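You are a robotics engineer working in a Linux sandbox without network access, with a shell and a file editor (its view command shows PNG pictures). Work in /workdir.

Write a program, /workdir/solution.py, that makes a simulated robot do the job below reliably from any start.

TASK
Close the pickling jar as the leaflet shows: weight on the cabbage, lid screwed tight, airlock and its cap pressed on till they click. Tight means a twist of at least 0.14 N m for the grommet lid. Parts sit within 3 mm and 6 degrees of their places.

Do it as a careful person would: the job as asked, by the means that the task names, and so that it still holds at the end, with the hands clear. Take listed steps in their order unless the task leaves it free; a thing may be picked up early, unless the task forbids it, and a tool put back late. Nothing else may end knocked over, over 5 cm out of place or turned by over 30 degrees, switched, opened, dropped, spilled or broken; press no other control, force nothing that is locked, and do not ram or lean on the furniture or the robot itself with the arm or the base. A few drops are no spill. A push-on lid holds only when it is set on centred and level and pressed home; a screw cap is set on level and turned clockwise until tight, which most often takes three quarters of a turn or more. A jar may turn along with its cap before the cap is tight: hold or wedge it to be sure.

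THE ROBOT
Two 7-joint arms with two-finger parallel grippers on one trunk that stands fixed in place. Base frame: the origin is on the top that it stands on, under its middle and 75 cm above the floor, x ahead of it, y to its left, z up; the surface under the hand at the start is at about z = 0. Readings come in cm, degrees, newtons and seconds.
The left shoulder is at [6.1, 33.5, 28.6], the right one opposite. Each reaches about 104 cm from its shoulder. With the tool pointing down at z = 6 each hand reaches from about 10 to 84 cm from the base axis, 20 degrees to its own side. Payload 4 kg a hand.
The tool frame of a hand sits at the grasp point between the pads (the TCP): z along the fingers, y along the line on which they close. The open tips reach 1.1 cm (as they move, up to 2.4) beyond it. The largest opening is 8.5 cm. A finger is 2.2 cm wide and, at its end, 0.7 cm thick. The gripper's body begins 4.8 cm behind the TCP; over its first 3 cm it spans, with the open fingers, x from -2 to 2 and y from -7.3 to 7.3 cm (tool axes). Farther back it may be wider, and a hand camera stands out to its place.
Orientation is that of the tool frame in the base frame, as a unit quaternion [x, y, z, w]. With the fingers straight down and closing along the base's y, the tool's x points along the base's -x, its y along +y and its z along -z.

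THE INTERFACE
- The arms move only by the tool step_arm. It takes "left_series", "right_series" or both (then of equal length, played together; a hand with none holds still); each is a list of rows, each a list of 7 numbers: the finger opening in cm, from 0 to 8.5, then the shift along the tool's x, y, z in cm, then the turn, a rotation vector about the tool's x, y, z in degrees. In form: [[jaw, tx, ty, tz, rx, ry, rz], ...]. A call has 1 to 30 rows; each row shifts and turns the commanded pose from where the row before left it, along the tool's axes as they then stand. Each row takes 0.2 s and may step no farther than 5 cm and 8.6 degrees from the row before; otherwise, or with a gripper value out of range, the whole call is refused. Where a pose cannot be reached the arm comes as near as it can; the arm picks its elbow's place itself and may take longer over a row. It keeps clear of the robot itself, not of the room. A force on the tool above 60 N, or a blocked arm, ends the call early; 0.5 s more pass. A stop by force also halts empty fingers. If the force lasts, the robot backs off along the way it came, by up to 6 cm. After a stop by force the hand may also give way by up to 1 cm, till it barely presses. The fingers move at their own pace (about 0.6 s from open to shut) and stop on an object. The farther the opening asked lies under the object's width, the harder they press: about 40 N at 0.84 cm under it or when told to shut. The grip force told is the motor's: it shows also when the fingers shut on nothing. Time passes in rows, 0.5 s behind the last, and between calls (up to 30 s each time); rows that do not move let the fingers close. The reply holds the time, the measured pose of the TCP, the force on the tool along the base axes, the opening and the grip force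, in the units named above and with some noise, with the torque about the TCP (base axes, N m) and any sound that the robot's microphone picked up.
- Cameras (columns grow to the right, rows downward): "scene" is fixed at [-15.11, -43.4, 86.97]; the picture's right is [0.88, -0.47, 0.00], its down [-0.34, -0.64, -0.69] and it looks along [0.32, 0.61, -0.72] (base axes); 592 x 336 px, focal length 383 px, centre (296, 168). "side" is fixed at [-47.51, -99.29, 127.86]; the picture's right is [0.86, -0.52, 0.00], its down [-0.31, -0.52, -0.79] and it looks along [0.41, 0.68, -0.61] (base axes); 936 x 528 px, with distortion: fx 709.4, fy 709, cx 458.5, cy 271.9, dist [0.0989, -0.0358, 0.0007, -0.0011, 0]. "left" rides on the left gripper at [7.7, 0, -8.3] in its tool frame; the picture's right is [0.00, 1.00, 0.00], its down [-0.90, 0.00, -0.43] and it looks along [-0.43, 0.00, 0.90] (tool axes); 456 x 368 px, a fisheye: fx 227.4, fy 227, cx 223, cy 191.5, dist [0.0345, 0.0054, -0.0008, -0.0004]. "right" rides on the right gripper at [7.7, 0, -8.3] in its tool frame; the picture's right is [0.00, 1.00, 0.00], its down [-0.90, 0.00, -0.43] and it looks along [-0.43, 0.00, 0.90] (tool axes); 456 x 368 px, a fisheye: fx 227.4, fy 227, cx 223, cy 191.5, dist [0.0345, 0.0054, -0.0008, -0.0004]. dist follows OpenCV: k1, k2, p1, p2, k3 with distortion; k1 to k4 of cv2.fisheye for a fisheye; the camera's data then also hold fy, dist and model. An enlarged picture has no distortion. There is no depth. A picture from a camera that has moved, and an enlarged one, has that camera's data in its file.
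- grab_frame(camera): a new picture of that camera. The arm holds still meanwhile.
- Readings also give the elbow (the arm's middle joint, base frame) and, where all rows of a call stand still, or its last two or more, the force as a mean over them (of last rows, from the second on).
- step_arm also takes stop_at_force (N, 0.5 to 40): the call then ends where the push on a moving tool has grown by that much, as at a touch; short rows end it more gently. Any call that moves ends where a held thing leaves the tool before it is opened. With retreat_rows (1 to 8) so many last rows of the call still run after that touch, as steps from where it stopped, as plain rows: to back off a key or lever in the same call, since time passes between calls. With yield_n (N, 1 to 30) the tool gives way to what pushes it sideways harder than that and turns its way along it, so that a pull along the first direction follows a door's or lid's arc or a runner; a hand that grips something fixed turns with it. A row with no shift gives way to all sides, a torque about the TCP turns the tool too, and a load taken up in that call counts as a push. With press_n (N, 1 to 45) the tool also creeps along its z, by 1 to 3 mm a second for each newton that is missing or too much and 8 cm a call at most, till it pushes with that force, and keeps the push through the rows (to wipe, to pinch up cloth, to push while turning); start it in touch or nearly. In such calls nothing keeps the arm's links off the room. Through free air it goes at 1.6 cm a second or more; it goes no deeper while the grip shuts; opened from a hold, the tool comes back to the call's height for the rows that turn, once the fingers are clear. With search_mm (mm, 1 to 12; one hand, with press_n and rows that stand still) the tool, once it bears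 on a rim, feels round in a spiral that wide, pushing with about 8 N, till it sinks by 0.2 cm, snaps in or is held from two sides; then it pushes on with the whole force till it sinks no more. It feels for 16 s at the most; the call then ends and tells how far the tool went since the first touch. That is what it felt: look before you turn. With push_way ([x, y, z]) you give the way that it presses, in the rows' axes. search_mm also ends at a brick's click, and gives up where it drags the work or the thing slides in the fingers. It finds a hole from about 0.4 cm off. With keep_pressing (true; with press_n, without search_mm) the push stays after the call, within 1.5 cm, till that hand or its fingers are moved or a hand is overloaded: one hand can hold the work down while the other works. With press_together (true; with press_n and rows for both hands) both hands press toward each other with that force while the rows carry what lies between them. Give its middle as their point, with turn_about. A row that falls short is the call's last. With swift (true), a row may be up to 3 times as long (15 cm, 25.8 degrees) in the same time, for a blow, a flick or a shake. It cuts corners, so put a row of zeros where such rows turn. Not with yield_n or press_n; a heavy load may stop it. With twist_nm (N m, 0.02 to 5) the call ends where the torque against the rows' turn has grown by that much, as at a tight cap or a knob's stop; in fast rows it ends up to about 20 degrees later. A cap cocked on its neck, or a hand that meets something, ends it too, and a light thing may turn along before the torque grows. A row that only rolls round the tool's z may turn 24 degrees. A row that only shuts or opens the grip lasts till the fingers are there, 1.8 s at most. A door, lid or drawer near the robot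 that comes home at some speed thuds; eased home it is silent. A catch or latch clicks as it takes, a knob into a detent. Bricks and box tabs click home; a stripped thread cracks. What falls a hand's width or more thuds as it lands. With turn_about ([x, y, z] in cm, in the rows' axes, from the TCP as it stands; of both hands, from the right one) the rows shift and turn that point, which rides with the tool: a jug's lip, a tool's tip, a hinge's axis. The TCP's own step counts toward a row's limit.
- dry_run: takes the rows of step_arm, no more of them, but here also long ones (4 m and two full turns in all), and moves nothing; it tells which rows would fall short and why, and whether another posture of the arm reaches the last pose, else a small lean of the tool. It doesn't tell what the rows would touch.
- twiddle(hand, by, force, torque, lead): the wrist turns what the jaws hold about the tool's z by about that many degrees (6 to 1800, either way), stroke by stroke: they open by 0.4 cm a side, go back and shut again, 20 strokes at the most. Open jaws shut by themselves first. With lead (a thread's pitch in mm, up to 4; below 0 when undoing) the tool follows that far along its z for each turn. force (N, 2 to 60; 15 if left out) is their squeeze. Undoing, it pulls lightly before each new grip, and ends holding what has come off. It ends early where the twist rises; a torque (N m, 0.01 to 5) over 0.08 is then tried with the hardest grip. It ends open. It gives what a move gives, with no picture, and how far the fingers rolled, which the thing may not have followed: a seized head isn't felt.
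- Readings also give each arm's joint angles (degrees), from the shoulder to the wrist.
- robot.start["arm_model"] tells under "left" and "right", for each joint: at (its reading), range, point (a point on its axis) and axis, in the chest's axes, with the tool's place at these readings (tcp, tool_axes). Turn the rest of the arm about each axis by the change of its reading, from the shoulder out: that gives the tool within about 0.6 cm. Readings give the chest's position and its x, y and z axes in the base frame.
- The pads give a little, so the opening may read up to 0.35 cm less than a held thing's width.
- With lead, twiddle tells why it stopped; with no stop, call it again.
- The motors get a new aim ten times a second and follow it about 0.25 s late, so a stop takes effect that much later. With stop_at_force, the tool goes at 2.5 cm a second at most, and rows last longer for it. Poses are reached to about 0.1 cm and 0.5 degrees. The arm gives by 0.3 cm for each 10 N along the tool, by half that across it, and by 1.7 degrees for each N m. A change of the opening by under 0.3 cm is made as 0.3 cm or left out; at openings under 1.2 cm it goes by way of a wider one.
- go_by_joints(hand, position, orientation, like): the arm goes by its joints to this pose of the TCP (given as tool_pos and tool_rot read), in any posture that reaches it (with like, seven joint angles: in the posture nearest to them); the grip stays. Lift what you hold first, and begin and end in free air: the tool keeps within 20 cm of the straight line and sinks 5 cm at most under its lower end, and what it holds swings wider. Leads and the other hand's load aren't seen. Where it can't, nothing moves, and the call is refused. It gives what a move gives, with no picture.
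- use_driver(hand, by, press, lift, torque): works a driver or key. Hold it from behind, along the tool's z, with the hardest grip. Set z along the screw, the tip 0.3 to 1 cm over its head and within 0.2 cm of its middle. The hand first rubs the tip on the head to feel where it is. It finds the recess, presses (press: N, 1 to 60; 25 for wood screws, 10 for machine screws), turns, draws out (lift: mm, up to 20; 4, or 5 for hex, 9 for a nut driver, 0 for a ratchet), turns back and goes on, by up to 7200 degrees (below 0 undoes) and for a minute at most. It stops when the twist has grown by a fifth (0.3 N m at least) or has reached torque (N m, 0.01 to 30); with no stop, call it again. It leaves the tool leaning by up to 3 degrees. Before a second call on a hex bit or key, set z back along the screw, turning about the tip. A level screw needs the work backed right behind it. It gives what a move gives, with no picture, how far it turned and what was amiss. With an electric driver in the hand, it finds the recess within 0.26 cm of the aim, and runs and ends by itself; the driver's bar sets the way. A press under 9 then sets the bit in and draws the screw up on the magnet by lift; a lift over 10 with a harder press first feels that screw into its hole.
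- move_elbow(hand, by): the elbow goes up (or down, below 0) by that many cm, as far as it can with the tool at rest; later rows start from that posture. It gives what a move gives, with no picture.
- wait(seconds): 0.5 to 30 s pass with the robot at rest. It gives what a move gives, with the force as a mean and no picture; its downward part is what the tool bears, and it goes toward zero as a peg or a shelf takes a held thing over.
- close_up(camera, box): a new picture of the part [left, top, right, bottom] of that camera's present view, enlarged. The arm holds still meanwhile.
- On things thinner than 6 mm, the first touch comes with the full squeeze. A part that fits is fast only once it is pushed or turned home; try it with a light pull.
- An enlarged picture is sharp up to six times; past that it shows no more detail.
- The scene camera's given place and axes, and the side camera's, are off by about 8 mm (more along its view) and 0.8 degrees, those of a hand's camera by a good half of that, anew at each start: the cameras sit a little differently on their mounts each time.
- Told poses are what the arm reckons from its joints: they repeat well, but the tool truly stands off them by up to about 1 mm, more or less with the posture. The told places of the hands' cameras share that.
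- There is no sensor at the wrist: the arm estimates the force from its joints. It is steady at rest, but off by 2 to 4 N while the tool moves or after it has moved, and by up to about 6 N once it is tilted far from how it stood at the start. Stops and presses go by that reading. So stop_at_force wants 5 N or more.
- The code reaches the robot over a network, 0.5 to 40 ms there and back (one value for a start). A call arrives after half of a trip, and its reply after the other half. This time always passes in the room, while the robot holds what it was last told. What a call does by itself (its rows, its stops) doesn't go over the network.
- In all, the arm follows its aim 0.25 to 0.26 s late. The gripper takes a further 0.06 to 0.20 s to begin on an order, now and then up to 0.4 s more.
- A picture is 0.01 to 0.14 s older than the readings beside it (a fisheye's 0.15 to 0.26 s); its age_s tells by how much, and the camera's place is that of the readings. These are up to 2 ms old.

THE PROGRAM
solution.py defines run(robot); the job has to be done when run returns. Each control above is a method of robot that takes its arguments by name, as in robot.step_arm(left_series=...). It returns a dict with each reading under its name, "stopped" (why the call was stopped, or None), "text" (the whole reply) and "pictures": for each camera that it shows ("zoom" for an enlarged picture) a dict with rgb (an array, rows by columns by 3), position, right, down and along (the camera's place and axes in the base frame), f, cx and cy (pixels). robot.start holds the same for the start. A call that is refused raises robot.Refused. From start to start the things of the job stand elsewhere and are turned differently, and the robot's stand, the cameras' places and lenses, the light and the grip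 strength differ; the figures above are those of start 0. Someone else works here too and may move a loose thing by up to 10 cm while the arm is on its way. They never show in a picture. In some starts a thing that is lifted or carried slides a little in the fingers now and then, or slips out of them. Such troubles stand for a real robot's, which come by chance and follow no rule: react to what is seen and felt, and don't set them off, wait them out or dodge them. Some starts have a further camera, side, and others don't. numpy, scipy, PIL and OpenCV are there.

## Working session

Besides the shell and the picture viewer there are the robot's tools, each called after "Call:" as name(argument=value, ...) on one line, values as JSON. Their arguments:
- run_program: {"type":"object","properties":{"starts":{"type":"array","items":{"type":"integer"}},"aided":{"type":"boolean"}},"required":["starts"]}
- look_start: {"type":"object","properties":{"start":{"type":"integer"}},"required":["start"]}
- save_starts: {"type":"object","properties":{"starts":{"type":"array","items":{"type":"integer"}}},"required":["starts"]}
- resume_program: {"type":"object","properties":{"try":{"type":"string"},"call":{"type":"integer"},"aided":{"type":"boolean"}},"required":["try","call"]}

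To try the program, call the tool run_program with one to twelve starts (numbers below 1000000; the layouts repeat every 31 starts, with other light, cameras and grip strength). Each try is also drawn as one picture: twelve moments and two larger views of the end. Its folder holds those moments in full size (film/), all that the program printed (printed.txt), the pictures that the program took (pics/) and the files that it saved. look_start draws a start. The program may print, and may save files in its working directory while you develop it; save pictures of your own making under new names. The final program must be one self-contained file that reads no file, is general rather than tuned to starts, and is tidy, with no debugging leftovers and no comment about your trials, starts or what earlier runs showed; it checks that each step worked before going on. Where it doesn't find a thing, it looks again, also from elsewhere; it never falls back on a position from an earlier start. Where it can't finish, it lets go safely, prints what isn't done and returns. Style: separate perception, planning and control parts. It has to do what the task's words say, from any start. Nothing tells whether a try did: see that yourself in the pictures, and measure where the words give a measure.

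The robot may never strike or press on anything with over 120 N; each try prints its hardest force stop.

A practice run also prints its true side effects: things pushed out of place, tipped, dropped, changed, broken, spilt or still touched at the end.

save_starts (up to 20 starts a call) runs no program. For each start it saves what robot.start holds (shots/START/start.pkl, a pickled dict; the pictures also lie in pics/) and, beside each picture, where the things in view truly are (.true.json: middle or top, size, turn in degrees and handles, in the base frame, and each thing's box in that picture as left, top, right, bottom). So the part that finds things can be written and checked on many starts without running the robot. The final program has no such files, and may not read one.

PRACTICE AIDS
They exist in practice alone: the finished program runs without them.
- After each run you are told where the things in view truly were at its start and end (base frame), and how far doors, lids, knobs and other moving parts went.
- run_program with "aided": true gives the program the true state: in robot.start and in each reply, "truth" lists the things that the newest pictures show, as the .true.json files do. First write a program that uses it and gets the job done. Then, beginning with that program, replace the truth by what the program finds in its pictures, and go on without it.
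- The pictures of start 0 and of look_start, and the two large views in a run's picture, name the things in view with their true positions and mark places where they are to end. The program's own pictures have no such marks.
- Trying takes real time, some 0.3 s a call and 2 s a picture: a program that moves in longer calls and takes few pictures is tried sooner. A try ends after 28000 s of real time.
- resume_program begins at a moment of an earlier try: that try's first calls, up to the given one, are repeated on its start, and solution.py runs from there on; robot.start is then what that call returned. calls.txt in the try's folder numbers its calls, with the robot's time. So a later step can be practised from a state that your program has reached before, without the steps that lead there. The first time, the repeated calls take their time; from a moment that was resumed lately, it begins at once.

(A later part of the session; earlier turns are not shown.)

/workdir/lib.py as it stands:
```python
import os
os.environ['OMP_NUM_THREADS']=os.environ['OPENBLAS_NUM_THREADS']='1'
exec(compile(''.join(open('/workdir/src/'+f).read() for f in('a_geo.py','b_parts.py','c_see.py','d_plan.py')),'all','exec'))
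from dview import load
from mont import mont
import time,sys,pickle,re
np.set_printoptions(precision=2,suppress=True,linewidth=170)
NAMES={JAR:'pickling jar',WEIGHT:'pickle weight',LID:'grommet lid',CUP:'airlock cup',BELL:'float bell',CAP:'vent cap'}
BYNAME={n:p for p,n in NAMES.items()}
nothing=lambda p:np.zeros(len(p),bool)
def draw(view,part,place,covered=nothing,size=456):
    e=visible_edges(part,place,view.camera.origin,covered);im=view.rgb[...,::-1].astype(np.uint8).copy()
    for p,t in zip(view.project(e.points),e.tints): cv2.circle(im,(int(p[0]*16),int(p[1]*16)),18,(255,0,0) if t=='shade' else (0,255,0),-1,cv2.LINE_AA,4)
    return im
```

View /workdir/start0/pics/000_scene.png

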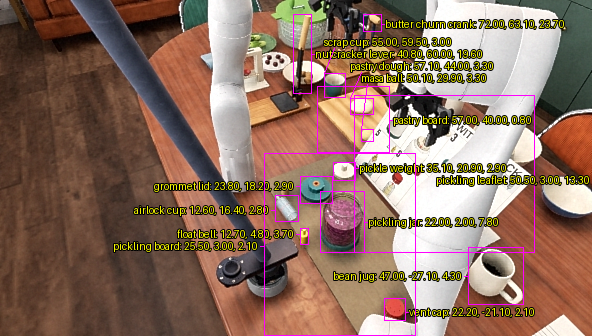

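```bash
cd /workdir && cat xbase.py e1.py st0.py; cat runs/013_start0/printed.txt | cut -c1-220 | tail -50; ls runs/013_start0 runs/014_start0
```

```text
import numpy as np, cv2, pickle
from scipy.spatial.transform import Rotation as Rot
np.set_printoptions(precision=2,suppress=True,linewidth=160)
def rotv(v): return Rot.from_rotvec(np.radians(v)).as_matrix()
DOWN=np.diag([-1.,1,-1])
def ori(yaw,tilt=0):
    return rotv([0,0,yaw])@DOWN@rotv([0,tilt,0])
class X:
    def __init__(s,robot):
        s.r=robot; s.last=robot.start; s.jaw={'left':8.5,'right':8.5}; s.log=[]
    def pose(s,h):
        return np.array(s.last[h+'_tool_pos']),Rot.from_quat(s.last[h+'_tool_rot']).as_matrix()
    def rows(s,h,p,R,step=4.,turn=8.,frm=None):
        p0,R0=frm or s.pose(h)
        rv=np.degrees(Rot.from_matrix(R0.T@R).as_rotvec())
        n=int(max(1,np.ceil(np.linalg.norm(p-p0)/step),np.ceil(np.linalg.norm(rv)/turn)))
        out=[]
        for i in range(n):
            Ri=R0@rotv(rv*i/n)
            out.append([s.jaw[h]]+list(map(float,Ri.T@(p-p0)/n))+list(map(float,rv/n)))
        return out
    def step(s,h,rows,**k):
        r=s.r.step_arm(**{h+'_series':rows},**k); s.last=r; return r
    def go(s,h,p,R,step=4.,turn=8.,quiet=False,**k):
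        p=np.array(p,float)
        rows=s.rows(h,p,R,step,turn)
        for i in range(0,len(rows),30):
            r=s.step(h,rows[i:i+30],**k)
            if r['stopped']: break
        q,Q=s.pose(h)
        if not quiet: print('go',h,p,'err',q-p,np.degrees(Rot.from_matrix(R.T@Q).as_rotvec()),r['stopped'],r[h+'_joint angles'],'F',r[h+'_wrist_force'],s.extra(r))
        return r
    def extra(s,r):
        return [l for l in r['text'].split('\n') if not l.startswith(('left_','right_','chest','clock','left joints','right joints'))]
    def grip(s,h,w):
        s.jaw[h]=w; r=s.step(h,[[w,0,0,0,0,0,0]]*2); print('grip',w,r[h+'_gripper_width'],r[h+'_finger_force'],s.extra(r)); return r
    def shot(s,h,tag=''):
        r=s.r.grab_frame(camera=h); pic=r['pictures'][h]
        s.log.append(dict(tag=tag,cam=h,pic=pic,state={k:v for k,v in s.last.items() if k not in('pictures','text')},truth=r.get('truth'))); return pic
    def zoom(s,h,box,tag=''):
        r=s.r.close_up(camera=h,box=[int(b) for b in box]); pic=r['pictures']['zoom']
        s.log.append(dict(tag=tag,cam=h,pic=pic,state={k:v for k,v in s.last.items() if k not in('pictures','text')},truth=r.get('truth'))); return pic
    def zoom_at(s,h,P,rad,tag=''):
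        if h in('left','right'):
            p,R=s.pose(h); c=p+R@np.array([7.7,0,-8.3]); A=R@np.array([[0,1,0],[-.9026,0,-.4305],[-.4305,0,.9026]]).T
            k=s.r.start['pictures'][h]; v=A.T@(np.array(P)-c); d=np.linalg.norm(v); th=np.arccos(v[2]/d)
            rr=th*(1+k['dist'][0]*th**2+k['dist'][1]*th**4)/max(1e-9,np.hypot(v[0],v[1]))
            u,w=k['cx']+k['f']*rr*v[0],k['cy']+k['f']*rr*v[1]
        else:
            k=s.r.start['pictures'][h]; v=np.array([k['right'],k['down'],k['along']])@(np.array(P)-k['position']); d=v[2]
            u,w=k['cx']+k['f']*v[0]/d,k['cy']+k['f']*v[1]/d
        hh=k['f']*rad/d; H,W=k['rgb'].shape[:2]
        return s.zoom(h,[max(0,u-hh),max(0,w-hh),min(W,u+hh),min(H,w+hh)],tag)
    def save(s): pickle.dump(s.log,open('log.pkl','wb'))
    def truth(s,r=None):
        return {t['name']:t for t in (r or s.r.start).get('truth',[])}
    def jump(s,h,p,R):
        k=Kin(s.r.start,h); q=best(k,p,R)
        if q is None: print('NO IK',h,p); return None
        try:
            r=s.r.go_by_joints(hand=h,position=[float(a) for a in p],orientation=[float(a) for a in Rot.from_matrix(R).as_quat()],like=[float(a) for a in q])
        except s.r.Refused as e:
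            print('refused',h,p,q,e); return None
        t=s.last['clock']; s.last=r; a,A=s.pose(h)
        print('jump',h,np.array(p),'err',a-p,np.degrees(Rot.from_matrix(R.T@A).as_rotvec()),'dq',np.array(r[h+'_joint angles'])-q,q.round(),'dt %.1f'%(r['clock']-t),(r["stopped"] or "")[:60],[e[:260] for e in s.extra(r) if e!=r["stopped"]])
        return r
    def view(s,h,P,dist,az,el):
        """camera looks at P from azimuth az, elevation el; fingers point away below"""
        a=-np.array([np.cos(np.radians(el))*np.cos(np.radians(az)),np.cos(np.radians(el))*np.sin(np.radians(az)),np.sin(np.radians(el))])
        R=ori(az+180,-(90-el)+25.5) if el>=0 else None
        c=np.array(P)-dist*a
        return c-R@np.array([7.7,0,-8.3]),R
    def tip(s,w): return 1.1+np.sqrt(5.715**2-(w/2-.55)**2)-4.356
    def tr(s,*names):
        r=s.r.grab_frame(camera='side'); T=s.truth(r)
        for n,t in T.items():
            if n.split()[-1] in names and 'scrap' not in n: print('   TRUTH',n,t['centre'],t.get('yaw'),t.get('tilt'))
        return {k.split()[-1]:v for k,v in T.items() if 'scrap' not in k}
    def rep(s,h,tag,r=None):
        r=r or s.last; p,R=s.pose(h)
        print(tag,'t',r['clock'],p,'yaw %.1f'%np.degrees(np.arctan2(-R[1,0],-R[0,0])),'F',r[h+'_wrist_force'],'T',r[h+'_torque'],'w',r[h+'_gripper_width'],r[h+'_finger_force'],'j7',r[h+'_joint angles'][6],'|',(r["stopped"] or "")[:60],[e[:260] for e in s.extra(r) if e!=r["stopped"]])
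def run(robot):
    x=X(robot); h='right'
    x.jump('left',[15,70,50],ori(90))
    x.jump(h,[16,-3,42],ori(0)); x.shot(h,'top')
    x.jump(h,[22,-20,36],ori(-90,-30)); x.shot(h,'a')
    p,R=x.view(h,[0,0,12],32,-50,30); x.jump(h,p,R); x.shot(h,'b')
    p,R=x.view(h,[0,0,25],40,-60,15); x.jump(h,p,R); x.shot(h,'c')
    x.jump(h,[15,-70,50],ori(-90)); h='left'
    x.jump(h,[18,-5,45],ori(0)); x.shot(h,'top left')
    p,R=x.view(h,[0,0,15],35,60,25); x.jump(h,p,R); x.shot(h,'d')
    x.zoom_at('side',[0,0,15],25,'side'); x.zoom_at('side',[6,-33,10],20,'side')
    x.save()
ST0={'arm_model': {'left': {'at': [15.92, 7.84, 32.74, 89.9, -4.27, 83.43, -162.87], 'range': [[-175.0, 175.0], [-126.0, 126.0], [-175.0, 175.0], [2.0, 145.0], [-175.0, 175.0], [-117.0, 117.0], [-175.0, 175.0]], 'point': [[6.0, 33.0, -12.83], [6.15, 33.52, 0.0], [9.08, 33.34, 20.85], [12.02, 31.95, 41.64], [32.0, 37.41, 39.24], [42.07, 40.48, 38.04], [42.1, 40.47, 21.3]], 'axis': [[0.0, 0.0, -1.0], [0.2743, 0.9616, 0.0], [0.1311, -0.0374, 0.9907], [-0.2845, 0.9558, 0.0737], [0.9499, 0.2915, -0.1129], [-0.2934, 0.956, -0.0003], [0.0016, 0.0002, -1.0]], 'slides': [False, False, False, False, False, False, False], 'tcp': [42.12, 40.47, 7.09], 'tool_axes': [[-1.0, 0.0012, -0.0016], [0.0012, 1.0, 0.0002], [0.0016, 0.0002, -1.0]]}, 'right': {'at': [46.98, 21.35, -0.04, 76.14, 0.0, 82.49, 132.97], 'range': [[-175.0, 175.0], [-126.0, 126.0], [-175.0, 175.0], [2.0, 145.0], [-175.0, 175.0], [-117.0, 117.0], [-175.0, 175.0]], 'point': [[6.0, -33.0, -12.83], [6.39, -33.37, 0.0], [12.09, -28.2, 19.6], [16.85, -22.17, 39.19], [30.47, -6.61, 36.47], [37.62, 1.08, 35.09], [37.61, 1.1, 18.35]], 'axis': [[0.0, 0.0, 1.0], [-0.7311, 0.6823, 0.0], [-0.2484, -0.2662, -0.9314], [-0.7315, 0.6818, 0.0002], [-0.676, -0.7253, 0.1304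], [-0.7315, 0.6818, 0.0002], [-0.0001, -0.0004, 1.0]], 'slides': [False, False, False, False, False, False, False], 'tcp': [37.61, 1.1, 4.14], 'tool_axes': [[-1.0, 0.0002, -0.0001], [0.0002, 1.0, 0.0004], [0.0001, 0.0004, -1.0]]}}, 'chest axes': [[1.0, -0.0004, 0.0], [0.0004, 1.0, 0.0], [0.0, 0.0, 1.0]], 'chest position': [0.01, -0.02, 28.59], 'pictures': {'scene': {'position': [-15.11, -43.4, 86.97], 'right': [0.8849, -0.4657, 0.0], 'down': [-0.3375, -0.6414, -0.689], 'along': [0.3209, 0.6097, -0.7248], 'f': 383.0, 'cx': 296.0, 'cy': 168.0, 'age_s': 0.062, 'shape': (336, 592, 3)}, 'right': {'position': [29.95, 1.12, 41.01], 'right': [0.0011, 1.0, 0.002], 'down': [0.9027, -0.0018, 0.4301], 'along': [0.4301, 0.0012, -0.9027], 'f': 227.4, 'cx': 223.0, 'cy': 191.5, 'fy': 227.0, 'dist': [0.0345, 0.0054, -0.0008, -0.0004], 'model': 'fisheye', 'age_s': 0.216, 'shape': (368, 456, 3)}, 'left': {'position': [34.4, 40.48, 43.91], 'right': [0.0024, 1.0, 0.0015], 'down': [0.9022, -0.0028, 0.4315], 'along': [0.4315, 0.0003, -0.9022], 'f': 227.4, 'cx': 223.0, 'cy': 191.5, 'fy': 227.0, 'dist': [0.0345, 0.0054, -0.0008, -0.0004], 'model': 'fisheye', 'age_s': 0.179, 'shape': (368, 456, 3)}, 'side': {'position': [-47.51, -99.29, 127.86], 'right': [0.8569, -0.5154, 0.0], 'down': [-0.3145, -0.5229, -0.7922], 'along': [0.4084, 0.6789, -0.6102], 'f': 709.4, 'cx': 458.5, 'cy': 271.9, 'fy': 709.0, 'dist': [0.0989, -0.0358, 0.0007, -0.0011, 0.0], 'model': 'radial', 'age_s': 0.062, 'shape': (528, 936, 3)}}}
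def patch(robot):
    for p in ST0['pictures'].values(): p['rgb']=np.zeros(p['shape'],np.uint8)
    robot.start.update(ST0)
after press t 287.5 [22.78  0.97 19.93] yaw -60.8 F [4.5, 2.4, 37.4] T [0.98, 0.43, -0.12] w 3.36 39.4 j7 3.3 |  []
unloaded t 290.4 [22.76  0.98 19.94] yaw -58.7 F [4.4, -0.8, 4.7] T [1.07, 0.36, -0.03] w 3.36 39.0 j7 1.4 |  []
grip 5.5 5.57 0.0 []
opened t 292.2 [22.78  0.97 19.94] yaw -55.0 F [0.1, -1.6, -3.8] T [0.58, 0.1, 0.06] w 5.57 0.0 j7 1.4 |  []
   TRUTH pickling jar [22.1, 2.0, 7.8] 127.0 0
   TRUTH airlock cup [22.1, 2.0, 18.7] -56.0 0
go right [27.05 -5.63 33.08] err [-0.02  0.    0.1 ] [0. 0. 0.] None [3.4, 37.4, 1.7, 119.0, -60.9, 102.9, -20.0] F [1.5, -1.4, -4.6] []
jump right [22.1  2.  36. ] err [0.07 0.02 0.07] [-0.16 -0.04 -0.25] dq [-3.61  0.06 -4.1  -0.2   0.7   0.04 -0.26] [65. 10.  0. 86.  0. 84. 55.] dt 4.4  []
jump right [12.7  4.8 32. ] err [-0.02  0.03 -0.03] [ 0.   0.  -0.1] dq [-0.75  0.07 -0.8  -0.03  0.2   0.06  0.08] [80. 11.  0. 92.  0. 77. 40.] dt 1.5  []
grip 2.5 2.44 0.1 []
go right [12.7   4.8   7.66] err [ 0.02 -0.04 -0.02] [ 0.1  -0.06 -0.1 ] None [78.9, 30.3, -1.1, 116.5, 1.1, 33.3, 39.3] F [0.4, 0.6, 1.0] []
grip 0.3 0.81 33.7 []
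go right [12.7  4.8 35. ] err [ 0.   -0.01  0.01] [ 0.   0.  -0.1] None [77.8, 9.9, -2.4, 87.5, 0.4, 82.5, 39.9] F [0.0, 0.1, 1.3] []
go right [22.1  2.  33. ] err [ 0.05  0.03 -0.12] [ 0.1  -0.06  0.41] None [66.5, 10.6, 1.8, 90.6, -0.4, 78.9, 55.0] F [-0.2, 0.3, -0.1] []
   TRUTH float bell [22.1, 2.1, 28.8] -116.0 0
go right [22.1  2.  25.8] err [-0.03  0.02 -0.11] [ 0.1  -0.06 -0.16] None [68.5, 13.5, 4.2, 100.7, -1.1, 66.0, 56.2] F [0.0, 0.6, 1.4] []
   TRUTH float bell [22.1, 2.0, 21.6] -115.0 0
grip 2 1.96 0.1 []
go right [22.1  2.  34. ] err [-0.05  0.   -0.03] [-0.1   0.06 -0.1 ] None [67.8, 10.1, 3.3, 89.2, -0.6, 80.6, 55.7] F [0.5, 0.0, 0.8] []
   TRUTH float bell [22.1, 2.0, 20.7] -113.0 0
jump right [ 30 -20  40] err [ 0.03 -0.03 -0.08] [ 0.02  0.26 -0.1 ] dq [ 0.32  0.03  0.8   0.15 -0.1  -0.08  0.61] [28. -6.  0. 95.  0. 91. 91.] dt 2.7  []
grip 6 5.96 0.1 []
jump right [ 22.2 -21.1  32. ] err [-0.02 -0.01 -0.06] [ 0.19 -0.17  0.02] dq [-2.45 -0.11 -1.4   0.16 -0.5  -0.16  1.18] [ 36. -15.   0. 116.   0.  78. -66.] dt 8.6  []
runs/013_start0:
calls.txt
film
film.png
log.pkl
pics
printed.txt
solution.py

runs/014_start0:
calls.txt
film
film.png
log.pkl
pics
printed.txt
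solution.py
```

```bash
cd /workdir && cat t3.py t4.py; for r in 009 010 011 012 014; do echo == $r; cut -c1-200 runs/${r}_start0/printed.txt | tail -22; done
```

```text
from lib import *
CAL={}
for d in load('01[67]*'):
    T=d['truth'];m=Mount();S=[];c=np.array(T['grommet lid']['centre']);q=[]
    for e in d['log']:
        if e['tag']=='near grommet lid':
            v=View(e['pic'],m);f=Fitter(v,LID,nothing).best([Guess(Place(c-1.8*UP,UP),np.eye(3),(3,3,3),(.7,.7,1))],1.5)
            S.append((v.told,v.camera.inner(LID.middle(f.place))));q.append(f.quality)
    w=m.calibrate(S,2.9);CAL[d['name']]=m.error
    E=np.array([m.correct(t).outer(s)-c for t,s in S])
    t0=time.time();B=[find_board(View(e['pic'],m)) for e in d['log'] if e['tag']=='survey'];sc,b=max(B,key=lambda x:x[0]);t1=time.time()-t0
    bench=Bench();bench.board=b;ranks=[]
    for p in PARTS:
        c=np.array(T[NAMES[p]]['centre']);e=min([e for e in d['log'] if e['tag']=='survey'],key=lambda e:abs(e['pic']['position'][1]-c[1]))
        P=find_blobs(View(e['pic'],m),bench,p,6);dd=norm((P-c)[:,:2]) if len(P) else np.array([99]);ranks.append('%d/%.1f'%(dd.argmin(),dd.min()))
    print(d['name'],'q%.2f'%min(q),m.error,'worst %.2f'%w,E.mean(0),'board',np.array([x[0] for x in B]),b.origin[:2]-T['pickling board']['centre'][:2],'%.1f'%np.degrees(np.arcsin(b.axes[1,0])),'%.1fs'%t1,*ranks)
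pickle.dump(CAL,open('cal.pkl','wb'))
from lib import *
CAL=pickle.load(open('cal.pkl','rb'));rng=np.random.default_rng(1);ims=[];lab=[];R={};PL={}
for d in load('01[67]*'):
    T=d['truth'];m=Mount();m.error=CAL[d['name']];bench=Bench();bench.board=Pose(np.array([*T['pickling board']['centre'][:2],0]),np.eye(3))
    for e in d['log']:
        if e['tag']=='survey' or not re.search(sys.argv[1],e['tag']): continue
        kind,n=e['tag'].split(' ',1);p=BYNAME[n];c=np.array(T[n]['centre']);v=View(e['pic'],m);t0=time.time()
        F=Fitter(v,p,nothing);f=F.best(resting_guesses(bench,p,c+rng.normal(0,.5,3),.15),2.5);err=p.middle(f.place)-c
        g=F.refine(Guess(f.place,np.eye(3),(3,3,3),(1,1,30)));sc=norm(c-v.camera.origin)/norm(p.middle(g.place)-v.camera.origin)
        R.setdefault(e['tag'],[]).append([*err,f.place.tilt-T[n]['tilt'],f.quality,f.score,sc,time.time()-t0]);PL.setdefault(d['name'],{})[n]=(f.place.foot,f.place.axis)
        if norm(err)>.25 or f.quality<.8 or abs(f.place.tilt-T[n]['tilt'])>3: ims.append(draw(v,p,f.place));lab.append('%s %s q%.2f e%.2f t%.0f/%d'%(d['name'],kind,f.quality,norm(err),f.place.tilt,T[n]['tilt']))
for k,r in sorted(R.items()):
    r=np.array(r);print('%-20s'%k,len(r),'mean',r.mean(0)[:4],'max',np.abs(r).max(0)[:4],'qmin %.2f smin %.2f scale %.3f+-%.3f t %.1f'%(r[:,4].min(),r[:,5].min(),np.median(r[:,6]),r[:,6].std(),r[:,7].mean()))
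if sys.argv[1]=='.': pickle.dump(PL,open('places.pkl','wb'))
print(len(ims))
if ims: mont(ims[:20],'v/a.png',5,.8,lab)
== 009
fingers rolled: 2.0
strokes: 2
stopped: the twist at the wrist rose to the torque asked for
   TRUTH pickling jar [22.1, 2.1, 7.8] 136.0 0
   TRUTH grommet lid [22.1, 2.1, 15.1] 37.0 0
tw t 186.9 [22.09  2.02 17.2 ] yaw -43.9 F [-1.0, -0.3, 0.2] T [-0.04, -0.12, -0.09] w 6.76 0.0 j7 107.6 | the twist at the wrist rose to the torque asked for ['fingers rolled: 1.0', 'strokes: 2', 'st
 -29.9, 40.0]
right_tool_rot: [0.0, 1.0, 0.0, 0.0]
right_wrist_force: [-0.7, 0.2, 0.3]
right_mean force: [-0.77, 0.19, 0.28]
right_torque: [-0.03, -0.07, -0.1]
right_gripper_width: 8.51
right_finger_force: 0.0
right_joint angles: [20.3, -3.6, 13.3, 92.8, 0.8, 90.7, 173.0]
right_elbow: [3.91, -34.41, 70.61]
chest position: [0.01, -0.02, 28.59]
chest axes: [[1.0, 0.0, 0.0], [0.0, 1.0, 0.0], [0.0, 0.0, 1.0]]
fingers rolled: 1.0
strokes: 2
stopped: the twist at the wrist rose to the torque asked for
   TRUTH pickling jar [22.1, 2.1, 7.8] 128.0 0
   TRUTH grommet lid [22.1, 2.1, 15.1] 29.0 0
== 010
   held [-0.45, -0.11, -0.1] [0.4, 2.9, 0.4]
   TRUTH pickling jar [22.2, 2.0, 7.8] 125.0 0
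   TRUTH grommet lid [22.2, 2.0, 15.1] 26.0 0
grip 6 6.05 0.0 []
   free [-0.33, -0.03, -0.14] [-0.3, 1.2, -0.5]
   free [-0.31, -0.03, -0.14] [-0.3, 1.1, -0.5]
free t 257.1 [22.08  1.94 17.13] yaw 18.1 F [-0.3, 1.1, -0.5] T [-0.31, -0.03, -0.14] w 6.05 0.1 j7 61.6 |  []
grip 3.4 4.55 39.8 []
   TRUTH pickling jar [22.2, 2.0, 7.8] 126.0 0
   TRUTH grommet lid [22.2, 2.0, 15.1] 56.0 0
turn 1.5 2 44 t 265.3 [22.11  1.92 17.12] yaw 19.3 F [1.8, 1.5, 2.8] T [0.08, 0.32, 0.08] w 4.53 38.5 j7 61.5 | stopped in row 18 (left hand): the torque grew by the amount []
   held [0.08, 0.31, 0.04] [2.0, 1.7, 3.2]
   held [0.07, 0.3, 0.01] [2.0, 1.7, 3.0]
   TRUTH pickling jar [22.3, 2.0, 7.8] 123.0 0
   TRUTH grommet lid [22.3, 2.0, 15.1] 24.0 0
grip 6 6.0 0.1 []
   free [-0.11, 0.04, -0.13] [0.3, -0.2, 0.7]
   free [-0.11, 0.05, -0.13] [0.3, -0.3, 0.7]
free t 270.6 [22.17  1.75 17.12] yaw 19.2 F [0.3, -0.3, 0.7] T [-0.11, 0.05, -0.13] w 6.0 0.0 j7 61.6 |  []
grip 3.4 4.53 39.7 []
   TRUTH pickling jar [22.3, 2.0, 7.8] 123.0 0
   TRUTH grommet lid [22.3, 2.0, 15.1] 51.0 0
== 011
90 [ 0.  1. -0.] [-0. -0. -1.]
NO IK right [22.1  0.8 26.9]
60 [ 0.5   0.87 -0.  ] [-0. -0. -1.]
NO IK right [21.45  0.97 26.9 ]
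120 [-0.5   0.87 -0.  ] [ 0. -0. -1.]
jump right [22.75  0.97 26.9 ] err [ 0.06 -0.    0.05] [ 0.09 -0.    0.  ] dq [-0.28  0.09 -0.1   0.05  0.16  0.11  0.1 ] [ 13.  45.  -0. 129. -73.  92.  -5.] dt 5.7  []
   TRUTH airlock cup [22.1, 2.1, 25.4] -60.0 0
go right [22.75  0.97 23.4 ] err [-0.03 -0.   -0.02] [ 0.02 -0.18  0.01] None [12.2, 51.7, -0.2, 128.5, -72.4, 90.1, 0.1] F [0.5, -2.2, -4.2] []
   TRUTH airlock cup [22.1, 2.1, 21.9] -60.0 0
down t 263.9 [22.76  0.99 20.4 ] yaw -180.0 F [0.8, -1.0, -3.3] T [0.45, 0.05, 0.22] w 3.36 39.1 j7 3.8 |  []
   TRUTH airlock cup [22.1, 2.1, 18.9] -60.0 0
search t 281.1 [22.8   0.95 20.33] yaw -78.5 F [3.0, 1.0, 5.4] T [0.64, -0.01, 0.08] w 3.36 39.4 j7 0.7 |  ['the right tool went since the first touch: [0.06, -0.03, -0.01]']
   TRUTH airlock cup [22.1, 2.0, 18.8] -57.0 0
press30 t 283.7 [22.8   0.98 20.15] yaw -69.7 F [6.3, 4.8, 29.4] T [0.84, 0.4, 0.21] w 3.36 38.5 j7 1.6 |  ['heard: snap']
   TRUTH pickling jar [22.1, 2.0, 7.8] 127.0 0
   TRUTH airlock cup [22.1, 2.0, 18.7] -56.0 0
press45 t 286.3 [22.77  0.97 19.94] yaw -61.1 F [5.0, 2.0, 38.0] T [0.92, 0.38, -0.13] w 3.36 39.3 j7 3.2 |  []
   TRUTH pickling jar [22.1, 2.0, 7.8] 127.0 0
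   TRUTH airlock cup [22.1, 2.0, 18.7] -56.0 0
grip 5.5 5.52 0.1 []
   TRUTH pickling jar [24.5, -0.8, 9.4] 125.0 28
   TRUTH airlock cup [27.7, -4.7, 19.0] -59.0 28
== 012
after press t 287.5 [22.8   0.97 19.93] yaw -61.7 F [4.5, 2.4, 37.4] T [0.98, 0.43, -0.12] w 3.36 38.9 j7 3.3 |  []
after press t 290.0 [22.79  0.96 19.92] yaw -60.8 F [4.3, 2.6, 37.3] T [1.01, 0.44, -0.08] w 3.36 39.6 j7 3.2 |  []
grip 5.5 5.47 0.0 []
opened t 291.4 [22.33  0.86 17.72] yaw -98.2 F [-3.7, -1.9, 10.9] T [0.92, -0.13, 0.27] w 5.47 0.0 j7 4.2 |  []
Traceback (most recent call last):
  File "solution.py", line 133, in run
    x.grip(h,5.5); x.rep(h,'opened'); x.zoom_at('side',[22,2,18],10,'side'); x.shot(h,'o'); x.tr('cup','jar')
                                      ~~~~~~~~~^^^^^^^^^^^^^^^^^^^^^^^^^^^^
  File "solution.py", line 98, in zoom_at
    k=s.r.start['pictures'][h]; v=np.array([k['right'],k['down'],k['along']])@(np.array(P)-k['position']); d=v[2]
      ~~~~~~~~~~~~~~~~~~~~~^^^
KeyError: 'side'
== 014
press12 t 354.0 [22.07  1.98 20.38] yaw -60.1 F [0.2, 0.3, 0.8] T [-0.18, 0.06, -0.1] w 3.96 0.1 j7 53.3 |  []
   TRUTH airlock cup [22.1, 2.0, 18.7] -56.0 0
   TRUTH vent cap [22.2, -21.1, 2.1] 43.0 0
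press20 t 356.2 [22.19  2.07 19.26] yaw -60.1 F [-1.7, -3.7, 19.5] T [0.01, -0.23, -0.14] w 3.96 0.1 j7 52.3 |  []
   TRUTH airlock cup [22.1, 2.0, 18.7] -56.0 0
   TRUTH vent cap [22.2, -21.1, 2.1] 43.0 0
press30 t 358.4 [22.1   2.11 18.86] yaw -59.9 F [-4.6, -5.4, 29.7] T [-0.15, 0.05, -0.12] w 4.32 16.6 j7 53.2 |  []
   TRUTH airlock cup [22.1, 2.1, 18.7] -56.0 0
   TRUTH vent cap [22.2, -21.1, 2.1] 43.0 0
press40 t 360.6 [22.11  2.13 18.85] yaw -59.9 F [-5.6, -7.8, 40.2] T [-0.28, 0.12, -0.12] w 4.32 16.9 j7 53.1 |  []
   TRUTH airlock cup [22.1, 2.1, 18.7] -56.0 0
   TRUTH vent cap [22.2, -21.1, 2.1] 43.0 0
unload t 363.6 [22.12  2.1  18.86] yaw -59.8 F [-2.4, 2.1, 4.2] T [0.06, -0.11, -0.08] w 4.28 16.4 j7 53.0 |  []
grip 6 6.05 0.1 []
open t 364.7 [22.17  1.95 18.79] yaw -59.8 F [-0.4, -0.1, 1.2] T [-0.04, -0.05, -0.2] w 6.05 0.1 j7 53.2 |  []
go right [22.17  1.95 26.79] err [-0.12  0.07  0.02] [0. 0. 0.] None [59.9, 13.0, -6.4, 99.2, 1.4, 67.6, 53.5] F [-0.3, 0.6, 1.0] []
   TRUTH pickling jar [22.1, 2.0, 7.8] 127.0 0
   TRUTH pickle weight [22.1, 2.0, 12.1] -52.0 0
   TRUTH float bell [22.1, 2.1, 20.7] -113.0 0
   TRUTH grommet lid [22.1, 2.1, 15.1] 27.0 0
   TRUTH airlock cup [22.1, 2.1, 18.7] -56.0 0
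   TRUTH vent cap [22.2, -21.1, 2.1] 43.0 0
```

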